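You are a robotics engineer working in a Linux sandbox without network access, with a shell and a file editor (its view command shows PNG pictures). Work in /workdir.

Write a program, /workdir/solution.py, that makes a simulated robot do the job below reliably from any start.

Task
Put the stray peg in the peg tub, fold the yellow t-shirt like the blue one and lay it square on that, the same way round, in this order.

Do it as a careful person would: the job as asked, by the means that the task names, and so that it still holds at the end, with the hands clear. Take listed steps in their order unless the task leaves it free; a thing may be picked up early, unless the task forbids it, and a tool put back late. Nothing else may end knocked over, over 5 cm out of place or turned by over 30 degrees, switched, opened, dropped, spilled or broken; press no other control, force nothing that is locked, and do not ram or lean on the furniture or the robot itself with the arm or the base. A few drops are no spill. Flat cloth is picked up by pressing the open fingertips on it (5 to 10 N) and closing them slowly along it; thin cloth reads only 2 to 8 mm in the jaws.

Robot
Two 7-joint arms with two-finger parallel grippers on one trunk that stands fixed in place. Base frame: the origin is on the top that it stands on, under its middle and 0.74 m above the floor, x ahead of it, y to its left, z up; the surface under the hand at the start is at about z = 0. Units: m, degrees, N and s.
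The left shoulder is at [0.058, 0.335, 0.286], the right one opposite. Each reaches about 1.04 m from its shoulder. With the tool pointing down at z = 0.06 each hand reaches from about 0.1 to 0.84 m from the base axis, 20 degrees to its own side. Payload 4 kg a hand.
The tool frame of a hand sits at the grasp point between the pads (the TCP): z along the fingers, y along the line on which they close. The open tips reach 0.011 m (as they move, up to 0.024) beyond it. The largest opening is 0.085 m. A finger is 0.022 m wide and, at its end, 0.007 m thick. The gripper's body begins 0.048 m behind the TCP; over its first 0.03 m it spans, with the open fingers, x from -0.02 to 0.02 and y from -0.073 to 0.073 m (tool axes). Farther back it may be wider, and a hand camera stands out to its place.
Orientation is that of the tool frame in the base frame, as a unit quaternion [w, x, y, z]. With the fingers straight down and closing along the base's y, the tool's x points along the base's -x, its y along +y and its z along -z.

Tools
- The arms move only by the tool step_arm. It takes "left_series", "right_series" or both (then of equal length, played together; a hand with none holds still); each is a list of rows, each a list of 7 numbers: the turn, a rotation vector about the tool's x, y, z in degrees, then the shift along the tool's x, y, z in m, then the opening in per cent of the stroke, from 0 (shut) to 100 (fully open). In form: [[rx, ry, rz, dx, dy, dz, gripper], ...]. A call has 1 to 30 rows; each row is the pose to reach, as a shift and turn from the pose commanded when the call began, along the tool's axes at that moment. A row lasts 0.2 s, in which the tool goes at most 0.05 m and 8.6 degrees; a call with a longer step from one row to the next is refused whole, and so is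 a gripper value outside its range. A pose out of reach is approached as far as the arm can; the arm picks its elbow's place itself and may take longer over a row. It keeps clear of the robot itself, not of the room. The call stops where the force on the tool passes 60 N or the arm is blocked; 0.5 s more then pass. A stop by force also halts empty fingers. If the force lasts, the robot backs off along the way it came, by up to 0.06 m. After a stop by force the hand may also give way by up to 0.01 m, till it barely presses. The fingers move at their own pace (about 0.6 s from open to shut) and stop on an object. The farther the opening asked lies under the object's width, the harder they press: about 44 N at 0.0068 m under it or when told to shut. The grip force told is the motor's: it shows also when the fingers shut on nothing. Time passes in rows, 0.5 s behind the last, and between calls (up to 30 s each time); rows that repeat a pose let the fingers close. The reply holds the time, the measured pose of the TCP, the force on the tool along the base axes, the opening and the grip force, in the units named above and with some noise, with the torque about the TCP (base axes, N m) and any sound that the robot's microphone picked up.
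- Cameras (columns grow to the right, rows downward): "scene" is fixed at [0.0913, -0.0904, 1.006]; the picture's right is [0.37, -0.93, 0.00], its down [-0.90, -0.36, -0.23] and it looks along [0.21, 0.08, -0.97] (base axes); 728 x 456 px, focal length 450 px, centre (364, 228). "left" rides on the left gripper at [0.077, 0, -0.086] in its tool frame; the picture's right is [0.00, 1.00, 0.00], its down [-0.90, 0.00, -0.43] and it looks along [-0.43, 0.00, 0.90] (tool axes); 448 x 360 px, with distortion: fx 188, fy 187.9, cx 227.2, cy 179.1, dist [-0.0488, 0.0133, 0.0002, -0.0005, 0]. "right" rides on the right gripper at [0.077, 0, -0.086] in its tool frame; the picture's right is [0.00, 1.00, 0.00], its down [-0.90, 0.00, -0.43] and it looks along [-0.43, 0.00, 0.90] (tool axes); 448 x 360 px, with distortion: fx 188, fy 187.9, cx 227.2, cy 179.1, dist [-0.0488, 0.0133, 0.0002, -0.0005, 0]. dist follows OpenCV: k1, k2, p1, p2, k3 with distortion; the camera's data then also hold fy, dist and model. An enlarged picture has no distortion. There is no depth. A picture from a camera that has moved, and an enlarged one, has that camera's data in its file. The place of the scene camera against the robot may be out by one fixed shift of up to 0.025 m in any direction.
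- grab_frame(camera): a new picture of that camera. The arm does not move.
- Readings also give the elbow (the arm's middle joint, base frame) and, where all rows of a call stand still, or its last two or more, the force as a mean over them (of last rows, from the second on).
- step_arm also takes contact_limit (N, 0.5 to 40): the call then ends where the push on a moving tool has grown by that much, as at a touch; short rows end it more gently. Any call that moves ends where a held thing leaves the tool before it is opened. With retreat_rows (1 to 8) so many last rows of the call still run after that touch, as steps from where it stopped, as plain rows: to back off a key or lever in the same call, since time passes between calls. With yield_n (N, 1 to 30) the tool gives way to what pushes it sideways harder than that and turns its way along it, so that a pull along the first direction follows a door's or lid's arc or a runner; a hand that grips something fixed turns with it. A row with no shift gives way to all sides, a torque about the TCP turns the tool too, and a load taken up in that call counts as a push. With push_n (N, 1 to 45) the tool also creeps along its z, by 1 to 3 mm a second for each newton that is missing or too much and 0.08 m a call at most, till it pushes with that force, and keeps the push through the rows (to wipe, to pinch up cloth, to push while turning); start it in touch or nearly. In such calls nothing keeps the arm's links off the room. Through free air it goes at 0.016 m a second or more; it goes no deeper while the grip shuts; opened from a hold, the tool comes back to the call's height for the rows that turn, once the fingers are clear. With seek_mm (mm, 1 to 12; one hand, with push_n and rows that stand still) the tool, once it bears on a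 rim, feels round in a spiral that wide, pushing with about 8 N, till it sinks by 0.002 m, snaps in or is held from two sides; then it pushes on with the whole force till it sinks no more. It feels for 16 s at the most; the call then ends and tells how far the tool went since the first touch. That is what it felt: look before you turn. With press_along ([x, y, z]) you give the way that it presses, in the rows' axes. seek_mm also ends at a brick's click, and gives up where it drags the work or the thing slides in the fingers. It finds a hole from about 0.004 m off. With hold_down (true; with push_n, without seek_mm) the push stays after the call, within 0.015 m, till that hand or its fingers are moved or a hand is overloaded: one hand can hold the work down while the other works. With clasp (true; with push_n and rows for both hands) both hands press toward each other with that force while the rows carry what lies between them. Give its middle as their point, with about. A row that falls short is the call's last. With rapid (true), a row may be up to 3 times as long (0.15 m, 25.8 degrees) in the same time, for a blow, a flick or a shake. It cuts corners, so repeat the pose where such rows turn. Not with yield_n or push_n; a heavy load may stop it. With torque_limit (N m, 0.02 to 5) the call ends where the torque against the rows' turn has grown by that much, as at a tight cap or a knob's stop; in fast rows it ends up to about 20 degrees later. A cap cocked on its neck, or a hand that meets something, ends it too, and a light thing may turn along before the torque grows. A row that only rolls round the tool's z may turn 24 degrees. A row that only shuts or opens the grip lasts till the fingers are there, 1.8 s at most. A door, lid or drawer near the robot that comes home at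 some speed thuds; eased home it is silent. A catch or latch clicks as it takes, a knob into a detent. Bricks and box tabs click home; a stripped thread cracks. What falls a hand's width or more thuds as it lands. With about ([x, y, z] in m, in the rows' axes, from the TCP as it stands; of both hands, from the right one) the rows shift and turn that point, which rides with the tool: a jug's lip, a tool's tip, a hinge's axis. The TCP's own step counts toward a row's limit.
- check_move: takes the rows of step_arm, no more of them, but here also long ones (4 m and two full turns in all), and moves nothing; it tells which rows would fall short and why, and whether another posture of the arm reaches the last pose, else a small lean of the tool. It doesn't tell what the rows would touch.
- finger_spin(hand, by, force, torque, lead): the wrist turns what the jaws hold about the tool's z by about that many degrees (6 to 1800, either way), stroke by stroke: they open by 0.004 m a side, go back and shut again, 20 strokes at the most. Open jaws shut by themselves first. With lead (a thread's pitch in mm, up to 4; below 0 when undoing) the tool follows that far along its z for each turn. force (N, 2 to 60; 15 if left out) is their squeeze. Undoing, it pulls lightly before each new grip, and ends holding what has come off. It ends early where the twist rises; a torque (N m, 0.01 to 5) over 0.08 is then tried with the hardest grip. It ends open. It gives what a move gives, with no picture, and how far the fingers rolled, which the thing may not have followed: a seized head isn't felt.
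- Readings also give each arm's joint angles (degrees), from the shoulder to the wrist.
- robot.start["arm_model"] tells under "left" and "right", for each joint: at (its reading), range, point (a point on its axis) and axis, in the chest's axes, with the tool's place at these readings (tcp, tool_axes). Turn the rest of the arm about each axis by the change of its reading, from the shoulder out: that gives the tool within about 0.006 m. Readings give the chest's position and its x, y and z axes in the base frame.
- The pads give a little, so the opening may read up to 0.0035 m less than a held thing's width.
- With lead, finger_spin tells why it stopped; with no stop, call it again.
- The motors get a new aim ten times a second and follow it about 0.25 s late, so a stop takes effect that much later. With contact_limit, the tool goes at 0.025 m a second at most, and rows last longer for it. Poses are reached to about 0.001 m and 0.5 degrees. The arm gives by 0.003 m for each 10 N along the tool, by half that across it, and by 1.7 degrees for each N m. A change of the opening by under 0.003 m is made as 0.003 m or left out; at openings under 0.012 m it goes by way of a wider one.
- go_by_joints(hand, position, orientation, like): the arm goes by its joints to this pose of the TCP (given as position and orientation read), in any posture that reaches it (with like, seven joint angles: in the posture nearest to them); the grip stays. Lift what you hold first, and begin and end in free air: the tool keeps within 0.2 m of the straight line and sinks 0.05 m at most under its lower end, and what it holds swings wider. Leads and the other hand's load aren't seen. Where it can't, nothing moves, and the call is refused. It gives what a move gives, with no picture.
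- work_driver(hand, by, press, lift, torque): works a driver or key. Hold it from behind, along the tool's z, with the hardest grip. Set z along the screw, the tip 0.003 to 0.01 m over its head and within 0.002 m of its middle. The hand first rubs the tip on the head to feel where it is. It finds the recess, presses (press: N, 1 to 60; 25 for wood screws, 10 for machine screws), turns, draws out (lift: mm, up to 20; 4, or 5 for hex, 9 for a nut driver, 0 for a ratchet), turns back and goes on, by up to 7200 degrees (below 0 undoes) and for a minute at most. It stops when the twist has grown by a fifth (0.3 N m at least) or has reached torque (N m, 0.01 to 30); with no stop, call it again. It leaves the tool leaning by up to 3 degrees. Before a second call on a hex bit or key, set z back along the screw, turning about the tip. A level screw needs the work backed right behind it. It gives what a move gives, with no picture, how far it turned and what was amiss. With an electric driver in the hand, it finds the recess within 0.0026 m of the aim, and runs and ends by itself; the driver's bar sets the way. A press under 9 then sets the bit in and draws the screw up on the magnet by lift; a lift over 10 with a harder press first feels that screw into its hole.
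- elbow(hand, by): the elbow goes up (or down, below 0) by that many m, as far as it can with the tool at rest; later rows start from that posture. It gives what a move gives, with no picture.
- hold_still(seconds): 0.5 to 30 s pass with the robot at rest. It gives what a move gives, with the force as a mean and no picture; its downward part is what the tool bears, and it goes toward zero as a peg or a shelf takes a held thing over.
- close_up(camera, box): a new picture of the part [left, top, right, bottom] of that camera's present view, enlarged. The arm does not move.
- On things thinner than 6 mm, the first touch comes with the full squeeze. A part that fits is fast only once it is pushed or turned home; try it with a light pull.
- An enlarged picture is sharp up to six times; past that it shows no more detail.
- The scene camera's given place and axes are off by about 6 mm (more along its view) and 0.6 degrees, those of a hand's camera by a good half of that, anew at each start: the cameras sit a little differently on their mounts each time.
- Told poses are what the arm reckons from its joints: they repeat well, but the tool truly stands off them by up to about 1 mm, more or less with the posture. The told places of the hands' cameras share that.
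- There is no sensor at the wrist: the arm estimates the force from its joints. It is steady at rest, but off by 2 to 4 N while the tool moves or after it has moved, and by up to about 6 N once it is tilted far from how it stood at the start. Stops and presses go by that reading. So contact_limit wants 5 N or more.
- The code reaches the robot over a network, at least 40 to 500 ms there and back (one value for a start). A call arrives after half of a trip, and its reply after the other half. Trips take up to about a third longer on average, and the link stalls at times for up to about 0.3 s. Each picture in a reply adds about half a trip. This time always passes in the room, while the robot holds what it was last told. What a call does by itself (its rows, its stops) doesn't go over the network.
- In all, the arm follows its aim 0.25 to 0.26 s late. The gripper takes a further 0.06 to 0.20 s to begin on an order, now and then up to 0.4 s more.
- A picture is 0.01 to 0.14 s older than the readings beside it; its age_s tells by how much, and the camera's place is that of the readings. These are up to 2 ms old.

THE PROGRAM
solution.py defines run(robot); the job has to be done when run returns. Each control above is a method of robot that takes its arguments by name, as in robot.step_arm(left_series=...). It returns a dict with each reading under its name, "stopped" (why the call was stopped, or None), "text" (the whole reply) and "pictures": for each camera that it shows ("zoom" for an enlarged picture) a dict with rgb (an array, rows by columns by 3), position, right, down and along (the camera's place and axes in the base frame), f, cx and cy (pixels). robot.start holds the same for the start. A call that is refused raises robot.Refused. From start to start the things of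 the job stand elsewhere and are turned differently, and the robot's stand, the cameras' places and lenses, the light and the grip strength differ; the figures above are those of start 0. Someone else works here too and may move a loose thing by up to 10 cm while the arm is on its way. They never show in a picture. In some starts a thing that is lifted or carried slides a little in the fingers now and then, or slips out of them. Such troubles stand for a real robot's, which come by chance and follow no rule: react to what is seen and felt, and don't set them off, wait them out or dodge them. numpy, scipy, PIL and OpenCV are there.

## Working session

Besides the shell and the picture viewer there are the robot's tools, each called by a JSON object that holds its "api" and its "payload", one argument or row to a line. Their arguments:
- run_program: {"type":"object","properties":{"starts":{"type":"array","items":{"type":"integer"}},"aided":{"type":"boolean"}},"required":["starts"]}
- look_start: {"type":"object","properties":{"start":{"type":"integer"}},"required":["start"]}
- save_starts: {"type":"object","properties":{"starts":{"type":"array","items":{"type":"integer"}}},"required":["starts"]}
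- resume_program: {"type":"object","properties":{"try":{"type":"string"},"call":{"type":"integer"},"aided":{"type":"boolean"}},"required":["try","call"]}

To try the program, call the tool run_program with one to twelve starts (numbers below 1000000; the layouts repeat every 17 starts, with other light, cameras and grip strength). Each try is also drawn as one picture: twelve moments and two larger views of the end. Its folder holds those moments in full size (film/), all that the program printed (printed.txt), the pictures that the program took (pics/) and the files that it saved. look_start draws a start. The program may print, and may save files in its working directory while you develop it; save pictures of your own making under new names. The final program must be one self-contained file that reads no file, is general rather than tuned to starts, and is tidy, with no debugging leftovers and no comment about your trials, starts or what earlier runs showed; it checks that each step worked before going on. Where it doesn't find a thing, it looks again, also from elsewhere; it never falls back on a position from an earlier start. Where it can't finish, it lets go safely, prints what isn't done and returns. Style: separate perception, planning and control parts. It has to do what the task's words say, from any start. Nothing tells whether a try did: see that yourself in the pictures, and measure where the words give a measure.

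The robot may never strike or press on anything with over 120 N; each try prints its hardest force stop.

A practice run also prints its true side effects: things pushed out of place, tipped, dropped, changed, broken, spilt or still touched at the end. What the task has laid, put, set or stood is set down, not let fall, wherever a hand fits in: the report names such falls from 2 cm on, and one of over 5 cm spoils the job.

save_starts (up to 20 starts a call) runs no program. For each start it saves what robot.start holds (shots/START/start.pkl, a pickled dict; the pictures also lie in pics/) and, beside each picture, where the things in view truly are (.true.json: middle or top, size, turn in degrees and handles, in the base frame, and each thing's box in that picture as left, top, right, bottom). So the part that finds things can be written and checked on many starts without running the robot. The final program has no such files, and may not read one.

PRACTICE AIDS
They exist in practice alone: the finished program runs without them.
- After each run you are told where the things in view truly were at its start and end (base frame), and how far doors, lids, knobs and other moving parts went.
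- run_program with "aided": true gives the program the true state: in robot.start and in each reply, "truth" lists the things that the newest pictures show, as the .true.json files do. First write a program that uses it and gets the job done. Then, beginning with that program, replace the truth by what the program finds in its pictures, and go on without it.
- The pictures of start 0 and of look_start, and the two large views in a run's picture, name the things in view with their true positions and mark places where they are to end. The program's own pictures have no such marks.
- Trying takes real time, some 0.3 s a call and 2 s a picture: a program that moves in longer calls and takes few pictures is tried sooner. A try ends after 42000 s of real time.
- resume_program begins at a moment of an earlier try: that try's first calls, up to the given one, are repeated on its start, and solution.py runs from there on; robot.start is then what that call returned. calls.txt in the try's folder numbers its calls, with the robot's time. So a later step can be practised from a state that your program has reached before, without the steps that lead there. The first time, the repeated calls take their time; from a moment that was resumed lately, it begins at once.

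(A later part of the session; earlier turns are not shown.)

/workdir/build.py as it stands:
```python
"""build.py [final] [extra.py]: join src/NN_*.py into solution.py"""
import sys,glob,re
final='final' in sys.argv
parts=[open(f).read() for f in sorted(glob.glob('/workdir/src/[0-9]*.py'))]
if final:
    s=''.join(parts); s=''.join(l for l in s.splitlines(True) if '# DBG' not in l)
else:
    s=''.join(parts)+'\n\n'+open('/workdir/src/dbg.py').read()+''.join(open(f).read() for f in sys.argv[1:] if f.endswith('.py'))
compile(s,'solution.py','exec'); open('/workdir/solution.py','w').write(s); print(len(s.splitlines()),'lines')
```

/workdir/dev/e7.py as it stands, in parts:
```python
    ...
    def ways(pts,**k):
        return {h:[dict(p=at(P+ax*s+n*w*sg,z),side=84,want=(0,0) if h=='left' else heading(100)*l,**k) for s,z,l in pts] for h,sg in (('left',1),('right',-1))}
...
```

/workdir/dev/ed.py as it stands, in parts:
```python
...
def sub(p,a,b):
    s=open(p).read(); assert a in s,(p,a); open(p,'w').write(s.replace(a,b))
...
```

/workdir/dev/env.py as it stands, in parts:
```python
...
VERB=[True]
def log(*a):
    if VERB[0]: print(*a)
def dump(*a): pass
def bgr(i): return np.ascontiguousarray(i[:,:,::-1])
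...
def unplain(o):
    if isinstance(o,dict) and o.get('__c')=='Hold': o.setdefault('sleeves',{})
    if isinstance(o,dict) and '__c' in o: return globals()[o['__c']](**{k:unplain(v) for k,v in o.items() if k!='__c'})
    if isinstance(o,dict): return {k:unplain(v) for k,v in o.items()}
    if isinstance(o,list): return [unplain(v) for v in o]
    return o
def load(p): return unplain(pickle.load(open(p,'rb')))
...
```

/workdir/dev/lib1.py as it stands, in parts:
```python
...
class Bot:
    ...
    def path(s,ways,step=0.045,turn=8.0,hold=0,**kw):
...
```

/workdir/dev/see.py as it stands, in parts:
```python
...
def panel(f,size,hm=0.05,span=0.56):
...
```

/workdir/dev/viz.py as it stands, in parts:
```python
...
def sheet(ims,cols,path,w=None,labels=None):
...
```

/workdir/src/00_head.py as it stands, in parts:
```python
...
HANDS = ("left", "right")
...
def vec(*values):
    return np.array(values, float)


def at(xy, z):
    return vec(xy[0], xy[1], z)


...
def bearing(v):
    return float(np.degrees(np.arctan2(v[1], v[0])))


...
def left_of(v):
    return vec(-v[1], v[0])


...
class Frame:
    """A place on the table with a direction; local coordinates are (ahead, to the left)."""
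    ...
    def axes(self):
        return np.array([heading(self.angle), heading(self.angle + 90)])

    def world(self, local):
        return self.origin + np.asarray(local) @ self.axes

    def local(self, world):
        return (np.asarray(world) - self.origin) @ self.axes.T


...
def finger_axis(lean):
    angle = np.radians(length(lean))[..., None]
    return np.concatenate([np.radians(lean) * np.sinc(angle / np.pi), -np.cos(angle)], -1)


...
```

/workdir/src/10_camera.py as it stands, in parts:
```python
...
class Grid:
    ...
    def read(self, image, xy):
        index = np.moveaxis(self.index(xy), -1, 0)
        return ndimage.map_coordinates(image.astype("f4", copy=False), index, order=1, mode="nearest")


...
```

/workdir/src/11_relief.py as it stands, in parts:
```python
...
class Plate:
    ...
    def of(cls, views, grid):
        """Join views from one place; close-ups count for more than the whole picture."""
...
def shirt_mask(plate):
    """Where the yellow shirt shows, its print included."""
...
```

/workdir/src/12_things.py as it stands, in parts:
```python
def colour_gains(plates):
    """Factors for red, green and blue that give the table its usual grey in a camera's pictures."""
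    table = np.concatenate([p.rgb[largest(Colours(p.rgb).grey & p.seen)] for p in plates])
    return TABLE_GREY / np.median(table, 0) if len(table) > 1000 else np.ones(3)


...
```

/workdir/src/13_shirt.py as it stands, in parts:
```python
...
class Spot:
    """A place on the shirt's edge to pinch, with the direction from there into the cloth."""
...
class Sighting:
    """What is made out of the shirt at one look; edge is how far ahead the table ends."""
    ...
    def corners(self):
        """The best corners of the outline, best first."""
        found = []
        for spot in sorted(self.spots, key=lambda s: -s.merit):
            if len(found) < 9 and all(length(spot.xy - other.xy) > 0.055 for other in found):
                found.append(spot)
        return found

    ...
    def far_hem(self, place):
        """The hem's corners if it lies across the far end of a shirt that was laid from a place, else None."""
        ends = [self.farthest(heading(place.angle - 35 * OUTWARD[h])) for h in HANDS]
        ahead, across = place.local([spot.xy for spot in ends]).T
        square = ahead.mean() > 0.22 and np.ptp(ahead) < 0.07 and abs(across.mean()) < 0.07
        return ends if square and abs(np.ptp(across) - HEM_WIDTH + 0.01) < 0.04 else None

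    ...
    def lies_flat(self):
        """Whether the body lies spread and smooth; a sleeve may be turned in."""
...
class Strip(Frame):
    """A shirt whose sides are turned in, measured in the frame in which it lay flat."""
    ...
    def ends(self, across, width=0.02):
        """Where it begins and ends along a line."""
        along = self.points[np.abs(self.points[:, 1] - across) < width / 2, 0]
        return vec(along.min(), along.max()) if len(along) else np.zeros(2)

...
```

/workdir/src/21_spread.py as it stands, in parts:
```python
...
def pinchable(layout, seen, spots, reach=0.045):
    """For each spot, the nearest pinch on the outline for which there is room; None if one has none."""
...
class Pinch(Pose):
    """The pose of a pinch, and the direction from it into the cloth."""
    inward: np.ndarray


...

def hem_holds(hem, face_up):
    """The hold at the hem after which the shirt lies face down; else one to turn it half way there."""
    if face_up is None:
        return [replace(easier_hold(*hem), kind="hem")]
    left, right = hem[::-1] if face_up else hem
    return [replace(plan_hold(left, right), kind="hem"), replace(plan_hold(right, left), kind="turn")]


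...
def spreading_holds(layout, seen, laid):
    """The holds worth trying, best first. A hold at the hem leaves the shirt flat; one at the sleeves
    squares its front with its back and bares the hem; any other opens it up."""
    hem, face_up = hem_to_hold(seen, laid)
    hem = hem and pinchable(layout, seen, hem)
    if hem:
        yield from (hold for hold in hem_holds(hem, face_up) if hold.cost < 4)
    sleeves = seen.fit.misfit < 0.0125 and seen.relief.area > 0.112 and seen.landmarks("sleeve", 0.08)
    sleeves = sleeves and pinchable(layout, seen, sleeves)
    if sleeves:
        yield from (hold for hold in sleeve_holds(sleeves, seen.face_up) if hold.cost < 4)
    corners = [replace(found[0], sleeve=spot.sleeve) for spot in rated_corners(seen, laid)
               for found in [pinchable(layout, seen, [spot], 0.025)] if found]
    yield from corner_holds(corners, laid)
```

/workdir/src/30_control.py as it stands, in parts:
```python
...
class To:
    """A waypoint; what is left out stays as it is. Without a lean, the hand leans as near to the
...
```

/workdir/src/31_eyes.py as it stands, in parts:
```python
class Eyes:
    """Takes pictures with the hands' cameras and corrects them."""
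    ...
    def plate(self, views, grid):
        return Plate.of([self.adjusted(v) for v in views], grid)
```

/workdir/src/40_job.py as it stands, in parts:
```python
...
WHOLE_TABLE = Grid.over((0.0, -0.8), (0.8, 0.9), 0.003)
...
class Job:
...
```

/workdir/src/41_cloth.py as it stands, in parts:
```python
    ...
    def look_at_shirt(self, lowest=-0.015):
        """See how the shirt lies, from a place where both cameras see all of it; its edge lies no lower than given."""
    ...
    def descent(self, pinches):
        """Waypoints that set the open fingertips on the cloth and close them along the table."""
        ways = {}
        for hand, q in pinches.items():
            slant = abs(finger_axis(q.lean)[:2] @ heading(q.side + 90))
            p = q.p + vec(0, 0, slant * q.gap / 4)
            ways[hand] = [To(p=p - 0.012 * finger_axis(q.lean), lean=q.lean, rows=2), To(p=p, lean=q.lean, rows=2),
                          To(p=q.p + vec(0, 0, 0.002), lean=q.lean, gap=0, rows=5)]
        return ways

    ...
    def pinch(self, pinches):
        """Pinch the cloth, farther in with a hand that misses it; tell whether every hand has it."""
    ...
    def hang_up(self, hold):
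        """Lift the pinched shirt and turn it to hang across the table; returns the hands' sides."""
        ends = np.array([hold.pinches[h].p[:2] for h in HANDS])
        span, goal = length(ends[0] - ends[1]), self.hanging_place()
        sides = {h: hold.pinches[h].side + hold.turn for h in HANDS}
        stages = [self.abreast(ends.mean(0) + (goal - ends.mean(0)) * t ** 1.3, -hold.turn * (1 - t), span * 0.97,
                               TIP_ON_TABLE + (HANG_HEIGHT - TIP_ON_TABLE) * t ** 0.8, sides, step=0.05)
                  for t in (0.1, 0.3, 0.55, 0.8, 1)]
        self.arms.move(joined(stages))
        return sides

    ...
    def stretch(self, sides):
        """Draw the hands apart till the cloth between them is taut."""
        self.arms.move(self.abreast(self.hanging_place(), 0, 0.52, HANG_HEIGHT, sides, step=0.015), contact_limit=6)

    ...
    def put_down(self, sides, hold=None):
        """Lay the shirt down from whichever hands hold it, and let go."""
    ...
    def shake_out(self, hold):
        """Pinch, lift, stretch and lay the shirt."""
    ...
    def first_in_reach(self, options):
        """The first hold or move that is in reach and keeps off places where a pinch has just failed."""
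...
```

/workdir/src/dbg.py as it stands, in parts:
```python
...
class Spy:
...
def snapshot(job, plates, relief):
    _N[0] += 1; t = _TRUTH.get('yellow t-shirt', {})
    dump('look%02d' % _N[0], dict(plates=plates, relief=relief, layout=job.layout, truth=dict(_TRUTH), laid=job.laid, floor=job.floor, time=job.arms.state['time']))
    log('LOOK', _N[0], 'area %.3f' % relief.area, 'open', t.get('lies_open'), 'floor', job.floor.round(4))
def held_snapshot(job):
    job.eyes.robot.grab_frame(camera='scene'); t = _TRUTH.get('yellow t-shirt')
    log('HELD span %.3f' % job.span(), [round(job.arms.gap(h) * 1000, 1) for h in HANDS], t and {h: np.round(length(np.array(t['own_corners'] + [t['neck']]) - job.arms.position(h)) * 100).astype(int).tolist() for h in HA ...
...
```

View /workdir/pics/a.png

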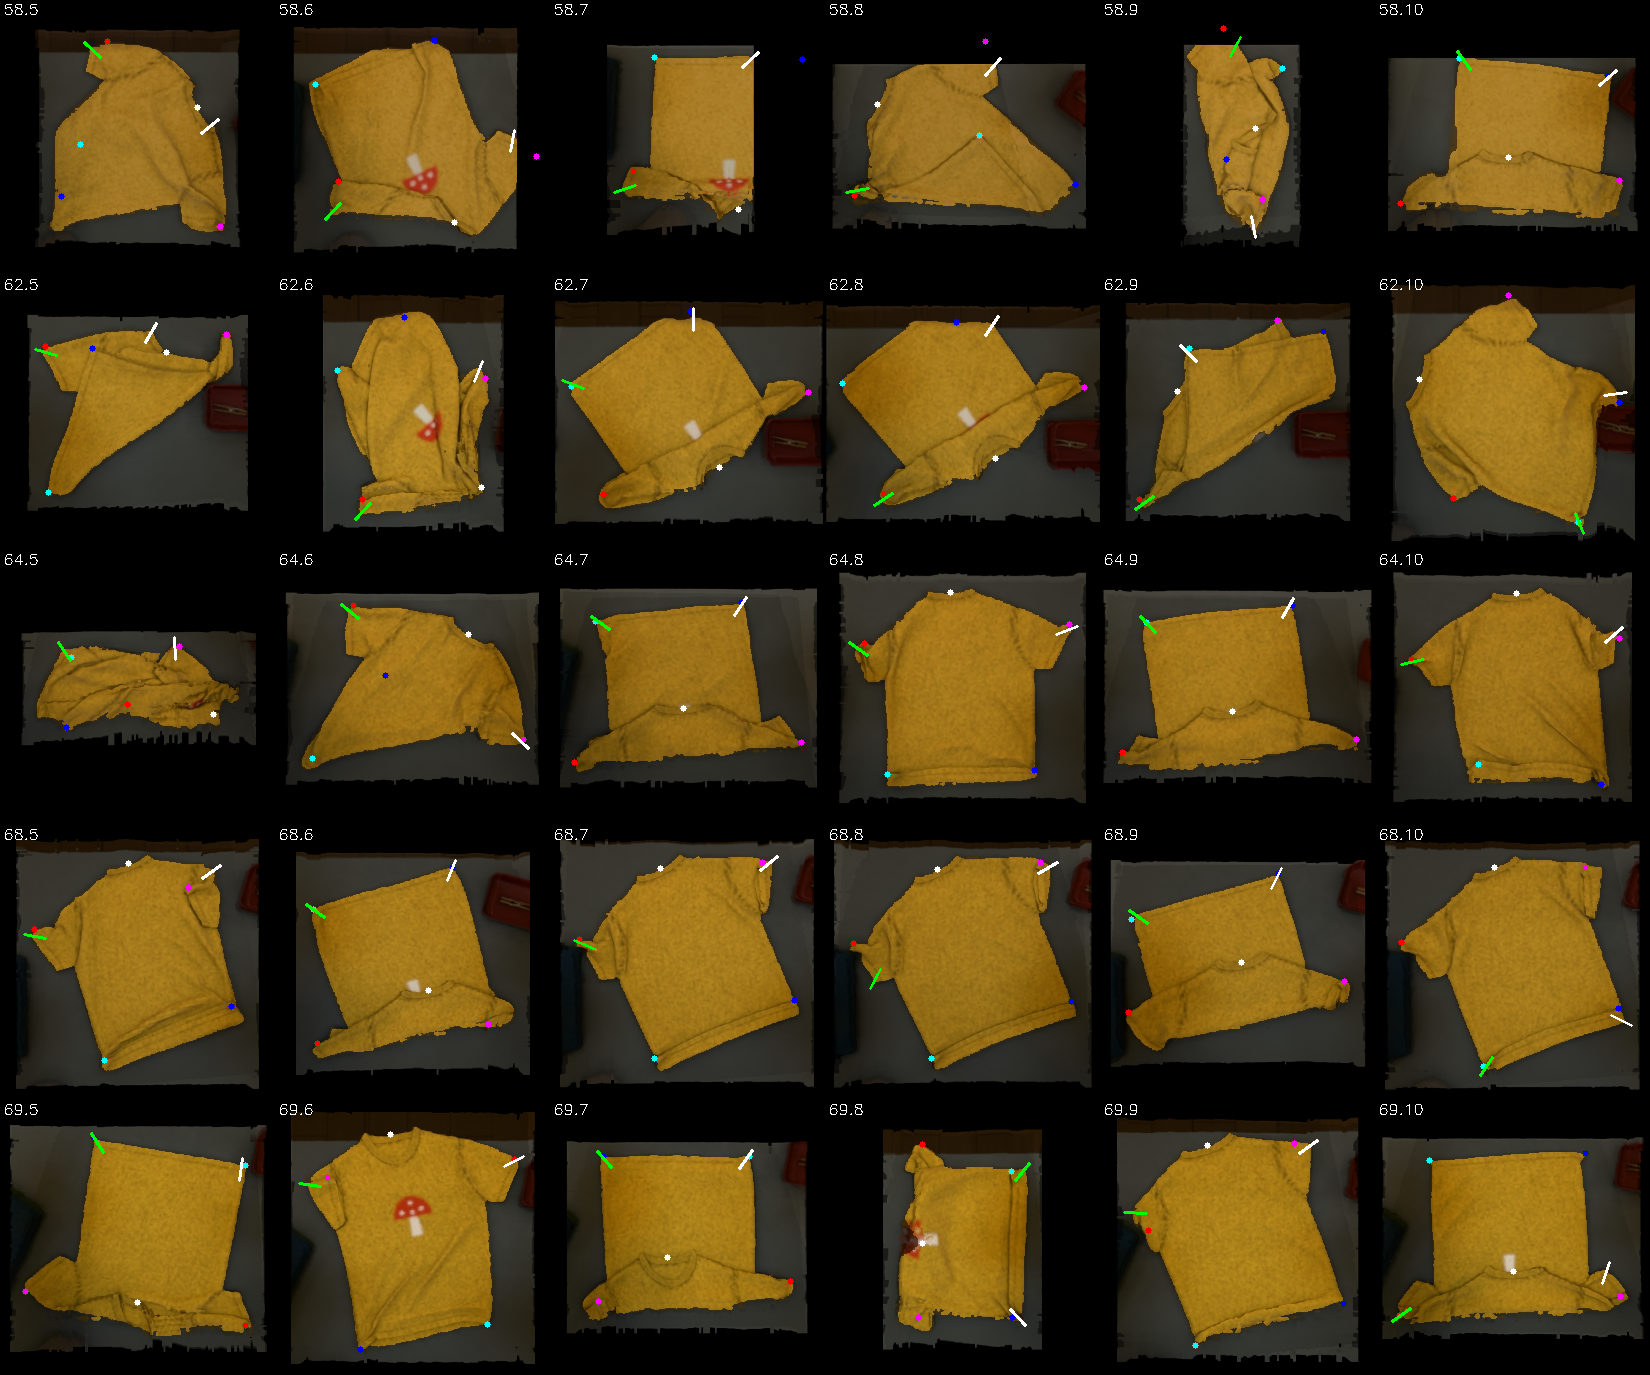

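```bash
cd /workdir/dev; mkdir -p states; cat > mkstate.py <<'E'
"""mkstate.py RUN:start.look ... : store what a resumed program needs; prints the call to resume at"""
from env import *
import re
VERB[0]=False
for a in sys.argv[1:]:
    run,s,k=re.split('[:.]',a); d=f'/workdir/runs/{run}_start{s}'; raw=pickle.load(open(d+'/look%02d.pkl'%int(k),'rb')); L=unplain(dict(raw))
    if 'mounting' not in raw:
        txt=open(d+'/log.txt').read(); x=np.array(re.search(r'calib .*?\] \[(.*?)\] inl',txt,re.S)[1].split(),float)
        raw['mounting']=dict(zip(HANDS,x.reshape(2,6)*vec(0.0035,0.0035,0.0045,0.3,0.3,0.3)))
        views,_=load(d+'/calib.pkl'); E=Eyes(None)
        raw['gains']={h:colour_gains([E.plate([v],WHOLE_TABLE) for v in views if v.hand==h]) for h in HANDS}
    P=L['relief'].points; raw['zone']=np.array([P.min(0),P.max(0)]); raw['name']=a
    for key in ('plates','truth'): raw.pop(key)
    if os.path.exists(d+'/pile.pkl'): raw['pile']=pickle.load(open(d+'/pile.pkl','rb'))
    calls=[l.split() for l in open(d+'/calls.txt')]
    n=[int(c[0]) for c in calls if abs(float(c[1])-raw['time'])<.11 and c[3] in('step_arm','go_by_joints','hold_still')][-1]
    pickle.dump(raw,open('states/%.1f.pkl'%raw['time'],'wb')); print(a,'try',os.path.basename(d),'call',n,'time',raw['time'])
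E
cat >> ../src/dbg.py <<'E'
def _unplain(o):
    if isinstance(o, dict) and '__c' in o: return globals()[o['__c']](**{k: _unplain(v) for k, v in o.items() if k != '__c'})
    if isinstance(o, dict): return {k: _unplain(v) for k, v in o.items()}
    if isinstance(o, list): return [_unplain(v) for v in o]
    return o
def restore(robot):
    import glob
    f = min(glob.glob('/workdir/dev/states/*.pkl'), key=lambda f: abs(float(f.split('/')[-1][:-4]) - robot.start['time']))
    s = _unplain(_pickle.load(open(f, 'rb'))); log('RESUME', s['name'], robot.start['time'])
    robot.start['pictures'] = {h: dict(rgb=np.zeros((4, 4, 3)), right=[1, 0, 0], down=[0, 1, 0], along=[0, 0, 1], position=[0, 0, 0], f=1, cx=1, cy=1) for h in HANDS}
    job = Job(Spy(robot)); job.layout, job.floor, job.laid, job.shirt_zone = s['layout'], s['floor'], s['laid'], s['zone']
    job.eyes.mounting, job.eyes.gains = s['mounting'], s['gains']
    return job, s
E
sed -i "s/floor=job.floor, time=/floor=job.floor, mounting=job.eyes.mounting, gains=job.eyes.gains, time=/" ../src/dbg.py
python3 mkstate.py 029:63.4 029:61.4 029:66.5 029:67.4 029:59.5; grep -E 'LOOK|cut' ../runs/029_start58/log.txt
cat > t35.py <<'E'
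from see import *
ims=[]
for k in (7,8):
    d=load('/workdir/runs/029_start58/look%02d.pkl'%k)
    for p in d['plates']:
        m=shirt_mask(p); im=bgr(p.rgb.astype('u1')); cs,_=cv2.findContours(m.astype('u1'),cv2.RETR_LIST,cv2.CHAIN_APPROX_NONE); cv2.drawContours(im,cs,-1,(0,255,0),1)
        c=np.zeros((400,400,3),'u1'); im=im[:400,:400]; c[:im.shape[0],:im.shape[1]]=im; ims.append(c); print(p.eye,p.grid.corner,p.grid.shape)
sheet(ims,4,'/workdir/pics/a.png')
E
python3 t35.py; ls ../runs/029_start58/pics | wc -l
```

```text
029:63.4 try 029_start63 call 77 time 145.3
029:61.4 try 029_start61 call 73 time 153.6
029:66.5 try 029_start66 call 103 time 197.4
029:67.4 try 029_start67 call 73 time 130.7
029:59.5 try 029_start59 call 88 time 147.1
LOOK 1 area 0.030 open 0.23 floor [0. 0. 0.]
LOOK 2 area 0.024 open 0.69 floor [0. 0. 0.]
LOOK 3 area 0.077 open 0.54 floor [0. 0. 0.]
LOOK 4 area 0.072 open 0.52 floor [0. 0. 0.]
LOOK 5 area 0.098 open 0.69 floor [ 0.0027  0.0025 -0.004 ]
LOOK 6 area 0.113 open 0.8 floor [ 0.0001  0.0034 -0.0056]
LOOK 7 area 0.064 open 0.7 floor [ 0.0001  0.0034 -0.0056]
LOOK 8 area 0.089 open 0.66 floor [ 0.0003  0.0084 -0.0052]
LOOK 9 area 0.051 open 0.39 floor [ 0.0003  0.0084 -0.0052]
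LOOK 10 area 0.099 open 0.69 floor [-0.0024  0.0025 -0.0028]
[0.394 0.338 0.562] [0.446 0.453] [np.int64(310), np.int64(243)]
[0.376 0.04  0.552] [0.446 0.453] [np.int64(310), np.int64(243)]
[0.395 0.349 0.562] [0.41  0.423] [np.int64(269), np.int64(416)]
[0.376 0.05  0.551] [0.41  0.423] [np.int64(269), np.int64(416)]
136
```

View /workdir/pics/a.png

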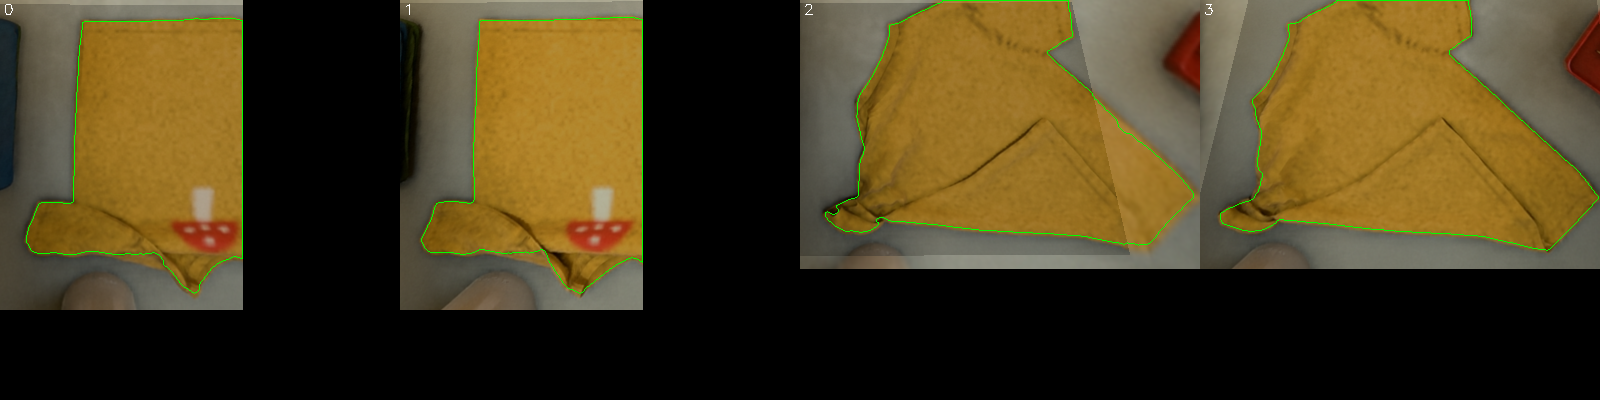

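```bash
cd /workdir/dev; cat ed.py; cat > /tmp/p.py <<'E'
from ed import *
sub('21_spread.py','''    """The pose of a pinch, and the direction from it into the cloth."""
    inward: np.ndarray
''','''    """The pose in which a pinch begins, and the direction from it into the cloth. The inner finger
    stays where it is set down, and the outer one comes to it."""
    inward: np.ndarray

    @property
    def end(self):
        return self.p + at(self.inward * self.gap / 2, 0.002)
''')
sub('21_spread.py','''def hem_holds(hem, face_up):''','''def hem_spots(relief, corners):
    """Pinches at the hem's corners that close along it and take only its very edge, so that no cuff
    is left to flop over when it is stretched."""
    hem = Strip.of(relief, Frame(corners[0].xy, bearing(left_of(corners[1].xy - corners[0].xy))))
    spots = []
    for corner, sign in zip(corners, (1, -1)):
        across = hem.local(corner.xy)[1]
        along = np.clip(hem.ends(across - 0.018 * sign)[0], -0.02, 0.005) + 0.003
        spots.append(Spot(hem.world((along, across)), -sign * hem.axes[1]))
    return spots


def hem_holds(hem, face_up):''')
sub('21_spread.py','hem = hem and pinchable(layout, seen, hem)','hem = hem and pinchable(layout, seen, hem_spots(seen.relief, hem))')
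sub('41_cloth.py','''            ways[hand] = [To(p=p - 0.012 * finger_axis(q.lean), lean=q.lean, rows=2), To(p=p, lean=q.lean, rows=2),
                          To(p=q.p + vec(0, 0, 0.002), lean=q.lean, gap=0, rows=5)]
''','''            ways[hand] = [To(p=p - depth * finger_axis(q.lean), lean=q.lean, rows=2) for depth in (0.012, 0)]
            ways[hand] += [To(p=p + (q.end - p) * t, lean=q.lean, gap=q.gap * (1 - t)) for t in (0.25, 0.5, 0.75, 1, 1)]
''')
sub('41_cloth.py','hold.pinches[h].p[:2] for h in HANDS])\n        span, goal','hold.pinches[h].end[:2] for h in HANDS])\n        span, goal')
E
PYTHONPATH=. python3 /tmp/p.py; cat > r1.py <<'E'
def run(robot):
    job,s=restore(robot); seen=Sighting(s['relief'],job.layout.edge)
    job.shake_out(job.first_in_reach(spreading_holds(job.layout,seen,job.laid)))
    job.look_at_shirt().lies_flat()
    log('done')
E
cd ..; python3 build.py dev/r1.py
```

```text
import os; os.chdir('/workdir/src')
def sub(p,a,b):
    s=open(p).read(); assert a in s,(p,a); open(p,'w').write(s.replace(a,b))
def between(p,a,b,new):
    s=open(p).read(); i=s.index(a); j=s.index(b,i+1) if b else len(s); open(p,'w').write(s[:i]+new+s[j:])
def add(p,t): open(p,'a').write(t)
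2042 lines
```

{"api": "resume_program", "payload": {
  "try": "029_start63",
  "call": 77,
  "aided": true
}}

```text
start 63: the program ran to its end; ended at 178 s after 17 calls; force stops 0; side effects: none; picture: runs/030_start63/film.png
truly, at the start (base frame, m): stray peg middle [0.337, -0.089, 0.005], turned 159.0 degrees; peg tub top [0.538, -0.273, 0.004], turned 118.0 degrees; yellow t-shirt middle [0.424, 0.049, 0.022], its own corners (two of the hem, then the upper outer ends) [[0.476, 0.047, 0.005], [0.456, 0.041, 0.002], [0.395, 0.111, 0.001], [0.496, -0.042, 0.001]], the middle of its top edge [0.37, 0.012, 0.002], 23% lying open; peg tub middle [0.538, -0.273, 0.02], turned 118.0 degrees; folded blue t-shirt middle [0.44, 0.26, 0.031], turned 108.0 degrees; folded green t-shirt middle [0.438, 0.264, 0.01], turned 105.0 degrees
truly, at the end (base frame, m): stray peg middle [0.54, -0.276, 0.009], turned 119.0 degrees; peg tub top [0.538, -0.273, 0.004], turned 118.0 degrees; yellow t-shirt middle [0.3, -0.026, 0.004], its own corners (two of the hem, then the upper outer ends) [[0.082, -0.098, 0.023], [0.195, 0.164, 0.015], [0.486, 0.157, 0.007], [0.33, -0.283, 0.005]], the middle of its top edge [0.486, -0.097, 0.002], 88% lying open
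```

{"api": "resume_program", "payload": {
  "try": "029_start67",
  "call": 73,
  "aided": true
}}

```text
start 67: the program ran to its end; ended at 161 s after 20 calls; force stops 0; side effects: none; picture: runs/031_start67/film.png
truly, at the start (base frame, m): stray peg middle [0.293, -0.005, 0.005], turned -109.0 degrees; peg tub top [0.39, -0.185, 0.004], turned 95.0 degrees; yellow t-shirt middle [0.357, 0.214, 0.022], its own corners (two of the hem, then the upper outer ends) [[0.408, 0.227, 0.005], [0.391, 0.216, 0.002], [0.313, 0.265, 0.001], [0.452, 0.148, 0.001]], the middle of its top edge [0.316, 0.163, 0.002], 23% lying open; peg tub middle [0.39, -0.185, 0.02], turned 95.0 degrees; folded blue t-shirt middle [0.394, 0.488, 0.031], turned 110.0 degrees; folded green t-shirt middle [0.392, 0.495, 0.01], turned 108.0 degrees
truly, at the end (base frame, m): stray peg middle [0.39, -0.183, 0.009], turned -84.0 degrees; peg tub top [0.39, -0.185, 0.004], turned 95.0 degrees; yellow t-shirt middle [0.324, 0.126, 0.006], its own corners (two of the hem, then the upper outer ends) [[0.234, 0.057, 0.007], [0.1, 0.206, 0.019], [0.353, 0.338, 0.004], [0.514, -0.056, 0.009]], the middle of its top edge [0.501, 0.209, 0.002], 81% lying open
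```

```bash
cd /workdir; for d in runs/03[01]_*; do echo == $d; stat -c %y $d/log.txt; cut -c1-230 $d/log.txt; done; cd dev; python3 see.py 030 1 9 400 h; cp ../pics/a.png ../pics/b.png;  python3 see.py 031 1 9 400 h; python3 -c "
import cv2,numpy as np
a,b=cv2.imread('../pics/b.png'),cv2.imread('../pics/a.png'); cv2.imwrite('../pics/a.png',np.hstack([a[:400,:800],b[:400,:800]]))"
```

```text
== runs/030_start63
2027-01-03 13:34:45.356818999 +0000
RESUME 029:63.4 145.3
PLAN hem {'left': ([0.403, 0.113], -39, [0.0, 0.0]), 'right': ([0.454, -0.172], 10, [0.0, 0.0])} [0. 0.] -10 0.0
  [150.3 1057s] | l [0.404 0.112 0.084] s-39 l[0. 0.] d[ 1. -1.  0.] g45.2 F[1.4, -0.7, 0.0] e0.23 | r [ 0.455 -0.17   0.085] s10 l[0. 0.] d[0. 2. 1.] g44.9 F[-1.8, -0.3, 1.5] e-0.27
  [153.0 1079s] | l [0.39  0.094 0.026] s-39 l[0. 0.] d[ 1. -2.  1.] g3.3 F[0.8, 1.7, -0.3] e0.19 | r [ 0.451 -0.148  0.027] s10 l[0. 0.] d[0. 2. 2.] g4.3 F[0.3, -2.0, 3.2] e-0.24
  [156.5 1130s] | l [0.42  0.153 0.46 ] s-49 l[0. 0.] d[0. 0. 0.] g3.3 F[0.6, -0.5, -1.0] e0.30 | r [ 0.42  -0.092  0.462] s-1 l[0. 0.] d[-0.  0.  2.] g3.3 F[0.5, -0.5, 1.1] e-0.27
  [158.9 1158s] | l [0.42  0.177 0.461] s-49 l[ 0. -1.] d[0. 0. 0.] g3.3 F[0.5, -4.6, -0.5] e0.31 | r [ 0.42  -0.117  0.462] s-1 l[0. 1.] d[0. 0. 0.] g3.3 F[0.1, 3.5, 0.8] e-0.29
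HELD span 0.294 [3.3, 3.3] {'left': [30, 2, 36, 47, 45], 'right': [2, 30, 48, 36, 44]}
lay hem ['left', 'right'] 0.282 [0.15 0.04] -20
  [166.3 1257s] | l [0.197 0.174 0.033] s-69 l[-4. 12.] d[-1.  2.  2.] g3.3 F[0.2, -5.2, 0.0] e0.16 | r [ 0.101 -0.094  0.033] s-21 l[-6. -8.] d[-1. -2.  2.] g3.3 F[3.0, 4.0, 4.1] e-0.13
  [169.1 1294s] | l [0.172 0.183 0.094] s-69 l[-4. 12.] d[-2.  2.  1.] g22.1 F[0.1, -0.7, -2.4] e0.23 | r [ 0.077 -0.088  0.094] s-21 l[-6. -8.] d[-2. -4.  1.] g22.1 F[0.3, 0.7, 1.2] e-0.19
  [170.6 1299s] | l [0.199 0.183 0.171] s-69 l[-4. 12.] d[-1.  2.  1.] g22.1 F[0.9, -0.1, -1.1] e0.29 | r [ 0.198 -0.088  0.17 ] s-21 l[-6. -8.] d[-2. -4.  0.] g22.1 F[0.3, 0.3, 0.8] e-0.25
  [173.7 1302s] | l [0.34 0.21 0.48] s0 l[0. 0.] d[-0.  0.  0.] g85.1 F[0.6, 0.5, -1.2] e0.33 | r [ 0.34  -0.091  0.5  ] s0 l[0. 6.] d[-1. -1. -0.] g85.1 F[-1.1, -1.4, 1.1] e-0.30
LOOK 1 area 0.129 open 0.88 floor [ 0.0058 -0.0011 -0.0024]
  flat? mis 6.1 ang -22 [0.7 1.  0.8 1. ] down [0.0046 0.0068 0.0101]
done
== runs/031_start67
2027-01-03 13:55:28.488871432 +0000
RESUME 029:67.4 130.7
PLAN hem {'left': ([0.482, 0.205], -8, [0.0, 0.0]), 'right': ([0.44, -0.089], 42, [0.0, 0.0])} [0. 0.] 8 0.0
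  [134.3 1034s] | l [0.483 0.205 0.084] s-8 l[0. 0.] d[ 1. -0.  0.] g44.8 F[0.8, 0.4, -0.9] e0.32 | r [ 0.441 -0.09   0.084] s42 l[0. 0.] d[ 1. -0.  1.] g45.2 F[-1.5, -1.4, 0.9] e-0.22
  [137.3 1063s] | l [0.48  0.183 0.027] s-8 l[0. 0.] d[ 1. -0.  1.] g3.2 F[0.6, 0.5, 0.3] e0.29 | r [ 0.427 -0.073  0.027] s42 l[0. 0.] d[ 2. -0.  1.] g2.9 F[-0.4, -3.1, 2.0] e-0.18
  [140.4 1096s] | l [0.42  0.267 0.46 ] s1 l[0. 0.] d[-0.  1.  0.] g3.2 F[0.3, -0.8, -1.3] e0.34 | r [0.419 0.013 0.46 ] s50 l[2. 4.] d[-1. -0. -0.] g2.9 F[-0.2, 0.3, -0.2] e-0.22
  [143.3 1119s] | l [0.42  0.309 0.46 ] s1 l[ 0. -0.] d[0. 0. 0.] g3.2 F[-0.4, -4.5, -1.3] e0.34 | r [ 0.419 -0.028  0.46 ] s51 l[1. 3.] d[0. 0. 0.] g1.5 F[-1.1, 2.9, 0.7] e-0.25
HELD span 0.338 [3.2, 1.5] {'left': [33, 2, 36, 49, 45], 'right': [3, 34, 50, 37, 48]}
lay hem ['left', 'right'] 0.326 [0.17 0.04] 15
  [149.8 1160s] | l [0.13  0.197 0.032] s16 l[-10.  22.] d[ 2. -1.  1.] g2.9 F[-0.3, -4.5, 2.2] e0.13 | r [ 0.216 -0.116  0.032] s65 l[-4. -6.] d[4. 1. 1.] g1.5 F[-1.4, 3.7, 2.5] e-0.16
  [152.6 1174s] | l [0.103 0.193 0.093] s16 l[-10.  22.] d[-0.  2.  0.] g22.0 F[-2.8, -1.0, 0.9] e0.19 | r [ 0.19  -0.126  0.093] s65 l[-4. -6.] d[ 2. -2.  0.] g21.7 F[-1.9, -1.8, -1.8] e-0.22
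  [153.8 1177s] | l [0.201 0.193 0.17 ] s16 l[-10.  22.] d[ 1.  2. -1.] g22.0 F[-1.6, -1.3, -2.0] e0.26 | r [ 0.202 -0.125  0.169] s65 l[-4. -6.] d[ 2. -1. -1.] g21.7 F[-1.6, -1.0, -1.4] e-0.28
  [156.9 1178s] | l [0.36  0.253 0.48 ] s0 l[0. 0.] d[ 0.  2. -0.] g85.1 F[0.1, -0.3, 0.7] e0.33 | r [ 0.32 -0.05  0.54] s0 l[ 4. 12.] d[ 0. -1.  0.] g85.1 F[-1.9, -1.8, -0.7] e-0.31
  cut [[0.05, -0.06], [0.53, 0.35]]
  [159.1 1181s] | l [0.28  0.297 0.48 ] s0 l[2. 0.] d[ 0.  1. -0.] g85.1 F[0.4, 1.3, -1.5] e0.35 | r [ 0.301 -0.006  0.499] s0 l[0. 6.] d[ 1. -1. -1.] g85.1 F[-1.0, -1.8, -0.1] e-0.27
LOOK 1 area 0.115 open 0.81 floor [ 0.0012 -0.0003 -0.0049]
  flat? mis 11.7 ang 18 [0.6 0.8 0.6 0.6] down [0.0048 0.0088 0.0179]
done
```

View /workdir/pics/a.png

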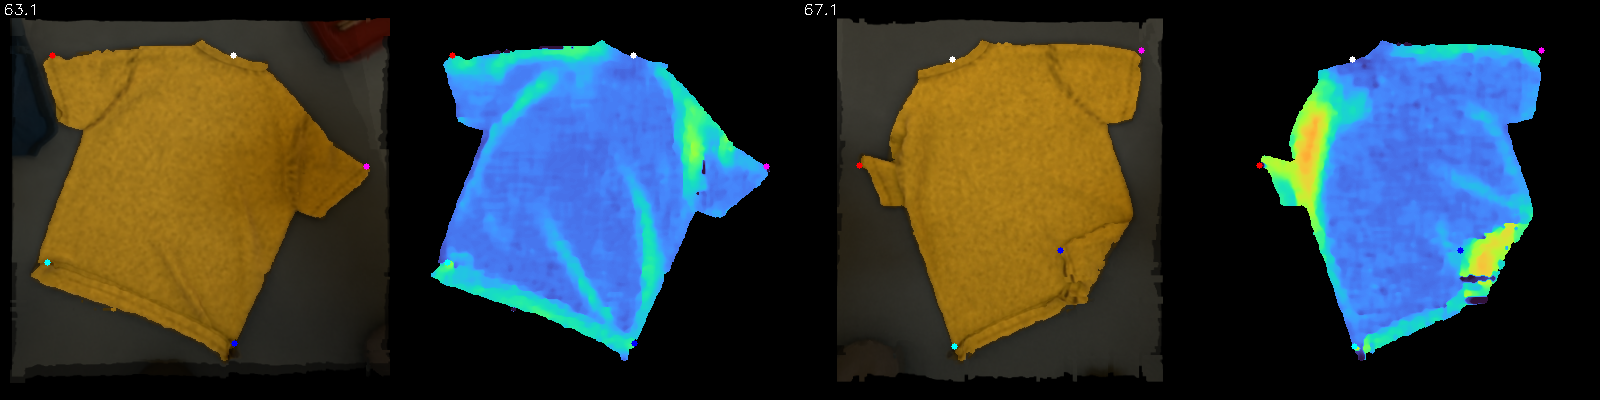

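```bash
cd /workdir/dev; cat >> ../src/dbg.py <<'E'
_P = [0]
def shots(job, name, cams=HANDS):
    for c in cams:
        _P[0] += 1; cv2.imwrite('shot%02d_%s_%s.png' % (_P[0], name, c), np.asarray(job.eyes.robot.grab_frame(camera=c)['pictures'][c]['rgb'])[..., ::-1])
E
cat > shots.py <<'E'
from see import *
d=sorted(glob.glob('/workdir/runs/%s_*'%sys.argv[1]))[-1] if sys.argv[1]!='last' else sorted(glob.glob('/workdir/runs/*'))[-1]
fs=sorted(glob.glob(d+'/shot*.png')); ims=[cv2.resize(cv2.imread(f),(400,320)) for f in fs]; labs=[os.path.basename(f)[7:-4] for f in fs]
for f in sorted(glob.glob(d+'/look*.pkl')):
    a,b,_=panel(f,320,hm=.04,span=float(sys.argv[2]) if len(sys.argv)>2 else .56)
    ims+=[cv2.copyMakeBorder(i,0,0,40,40,0) for i in (a,b)]; labs+=['look','']
sheet(ims,4,'/workdir/pics/a.png',labels=labs)
E
cat > r1.py <<'E'
def run(robot):
    job,s=restore(robot); seen=Sighting(s['relief'],job.layout.edge)
    hem=hem_spots(seen.relief,seen.far_hem(job.laid.place)); log(hem)
    hold=job.first_in_reach(iter(hem_holds(hem,True)))
    job.pinch(hold.pinches); shots(job,'pinch')
    sides=job.hang_up(hold); job.stretch(sides); shots(job,'taut'); held_snapshot(job)
    rel=job.release
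    def release(sweep): shots(job,'laid'); rel(sweep)
    job.release=release
    job.put_down(sides,hold)
    job.look_at_shirt().lies_flat()
    log('done')
E
cd ..; python3 build.py dev/r1.py
```

```text
2053 lines
```

{"api": "resume_program", "payload": {
  "try": "029_start67",
  "call": 73,
  "aided": true
}}

```text
start 67: the program ran to its end; ended at 161 s after 22 calls; force stops 0; side effects: none; picture: runs/032_start67/film.png
truly, at the start (base frame, m): stray peg middle [0.293, -0.005, 0.005], turned -109.0 degrees; peg tub top [0.39, -0.185, 0.004], turned 95.0 degrees; yellow t-shirt middle [0.357, 0.214, 0.022], its own corners (two of the hem, then the upper outer ends) [[0.408, 0.227, 0.005], [0.391, 0.216, 0.002], [0.313, 0.265, 0.001], [0.452, 0.148, 0.001]], the middle of its top edge [0.316, 0.163, 0.002], 23% lying open; peg tub middle [0.39, -0.185, 0.02], turned 95.0 degrees; folded blue t-shirt middle [0.394, 0.488, 0.031], turned 110.0 degrees; folded green t-shirt middle [0.392, 0.495, 0.01], turned 108.0 degrees
truly, at the end (base frame, m): stray peg middle [0.39, -0.184, 0.009], turned -83.0 degrees; peg tub top [0.389, -0.185, 0.004], turned 96.0 degrees; yellow t-shirt middle [0.316, 0.081, 0.004], its own corners (two of the hem, then the upper outer ends) [[0.19, -0.11, 0.007], [0.11, 0.184, 0.02], [0.362, 0.333, 0.015], [0.485, -0.123, 0.006]], the middle of its top edge [0.504, 0.135, 0.002], 89% lying open
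```

```bash
cd /workdir; d=$(ls -d runs/* | tail -1); cut -c1-200 $d/log.txt | head -12; tail -3 $d/log.txt; cd dev; python3 shots.py last
```

```text
RESUME 029:67.4 130.7
[Spot(xy=array([ 0.44220299, -0.08946229]), inward=array([0.1333178 , 0.99107334]), merit=0.0, index=0, sleeve=0.0, base=0.0), Spot(xy=array([0.48206485, 0.205441  ]), inward=array([-0.1333178 , -0.99
PLAN hem {'left': ([0.482, 0.205], -8, [0.0, 0.0]), 'right': ([0.442, -0.089], -8, [0.0, 0.0])} [0. 0.] 8 0.0
  [134.2 3s] | l [0.483 0.205 0.084] s-8 l[0. 0.] d[ 1. -0.  0.] g44.8 F[-0.3, -0.4, -1.2] e0.32 | r [ 0.444 -0.09   0.084] s-8 l[0. 0.] d[ 2. -0.  0.] g45.2 F[-2.8, -1.6, 1.4] e-0.19
  [137.2 18s] | l [0.48  0.183 0.027] s-8 l[0. 0.] d[ 1. -0.  1.] g3.2 F[1.3, 1.5, 0.6] e0.29 | r [ 0.446 -0.068  0.027] s-8 l[0. 0.] d[ 1. -0.  1.] g4.0 F[-1.8, -3.2, 2.1] e-0.16
  [141.6 46s] | l [0.421 0.262 0.459] s0 l[0. 0.] d[ 1. -0. -1.] g2.9 F[0.2, 0.0, -3.2] e0.34 | r [0.42  0.017 0.459] s0 l[2. 4.] d[-0. -0. -1.] g4.0 F[-1.0, -2.0, -1.5] e-0.21
  [144.0 59s] | l [0.421 0.292 0.459] s0 l[ 0. -0.] d[0. 0. 0.] g3.2 F[-1.5, -3.0, -2.4] e0.34 | r [ 0.419 -0.011  0.46 ] s0 l[2. 4.] d[0. 0. 0.] g4.4 F[-0.6, 3.3, 0.8] e-0.23
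HELD span 0.302 [3.2, 4.4] {'left': [30, 2, 36, 48, 45], 'right': [1, 30, 47, 36, 45]}
lay hem ['left', 'right'] 0.29 [0.17 0.04] 15
  [151.2 104s] | l [0.134 0.179 0.032] s15 l[-10.  18.] d[ 1. -1.  1.] g2.9 F[1.3, -3.6, -0.5] e0.15 | r [ 0.209 -0.105  0.031] s15 l[-6. -4.] d[ 2. -5.  0.] g4.4 F[-0.6, 2.1, 0.9] e-0.16
  [154.7 127s] | l [0.108 0.174 0.093] s15 l[-10.  18.] d[-0. -0.  0.] g22.0 F[-1.0, -1.9, -1.3] e0.20 | r [ 0.185 -0.111  0.093] s15 l[-6. -4.] d[ 1. -4.  0.] g22.4 F[-1.4, -0.5, -0.5] e-0.22
  [155.8 130s] | l [0.201 0.174 0.17 ] s15 l[-10.  18.] d[ 1.  1. -0.] g22.0 F[-0.8, 0.0, -1.8] e0.27 | r [ 0.202 -0.111  0.17 ] s15 l[-6. -4.] d[ 2. -4.  0.] g22.4 F[-2.2, -1.5, -2.4] e-0.27
LOOK 1 area 0.127 open 0.89 floor [ 0.0006 -0.0017 -0.0027]
  flat? mis 7.1 ang 13 [0.1 1.  1.  1. ] down [0.0045 0.0056 0.0065]
done
```

View /workdir/pics/a.png

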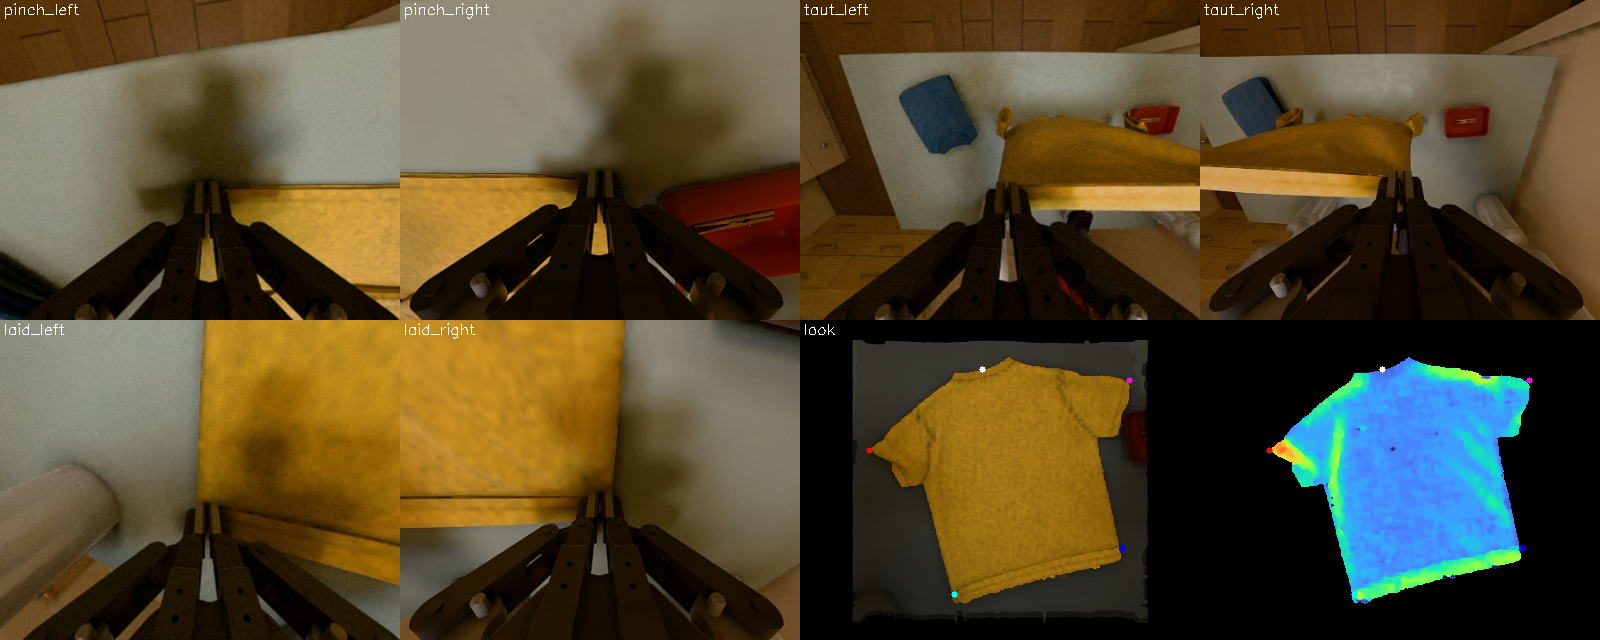

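```bash
cd /workdir; sed -i 's/-0.02, 0.005) + 0.003$/-0.02, 0.005) - 0.004/' src/21_spread.py; grep -n '0.005) - 0.004' src/21_spread.py; python3 build.py dev/r1.py
```

```text
174:        along = np.clip(hem.ends(across - 0.018 * sign)[0], -0.02, 0.005) - 0.004
2053 lines
```

{"api": "resume_program", "payload": {
  "try": "029_start67",
  "call": 73,
  "aided": true
}}

```text
start 67: the program ran to its end; ended at 161 s after 23 calls; force stops 0; side effects: none; picture: runs/033_start67/film.png
truly, at the start (base frame, m): stray peg middle [0.293, -0.005, 0.005], turned -109.0 degrees; peg tub top [0.39, -0.185, 0.004], turned 95.0 degrees; yellow t-shirt middle [0.357, 0.214, 0.022], its own corners (two of the hem, then the upper outer ends) [[0.408, 0.227, 0.005], [0.391, 0.216, 0.002], [0.313, 0.265, 0.001], [0.452, 0.148, 0.001]], the middle of its top edge [0.316, 0.163, 0.002], 23% lying open; peg tub middle [0.39, -0.185, 0.02], turned 95.0 degrees; folded blue t-shirt middle [0.394, 0.488, 0.031], turned 110.0 degrees; folded green t-shirt middle [0.392, 0.495, 0.01], turned 108.0 degrees
truly, at the end (base frame, m): stray peg middle [0.39, -0.183, 0.009], turned -84.0 degrees; peg tub top [0.39, -0.185, 0.004], turned 95.0 degrees; yellow t-shirt middle [0.336, 0.091, 0.004], its own corners (two of the hem, then the upper outer ends) [[0.156, -0.103, 0.014], [0.099, 0.188, 0.024], [0.388, 0.345, 0.013], [0.472, -0.057, 0.026]], the middle of its top edge [0.53, 0.137, 0.002], 94% lying open
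```

```bash
cd /workdir; d=$(ls -d runs/* | tail -1); grep -E 'MISS|HELD|flat|>>' $d/log.txt | cut -c1-200; cd dev; python3 shots.py last
```

```text
HELD span 0.300 [2.9, 4.0] {'left': [30, 2, 37, 49, 45], 'right': [1, 30, 48, 37, 46]}
  flat? mis 3.4 ang 13 [1.  1.  0.8 1. ] down [0.0043 0.0058 0.0074]
```

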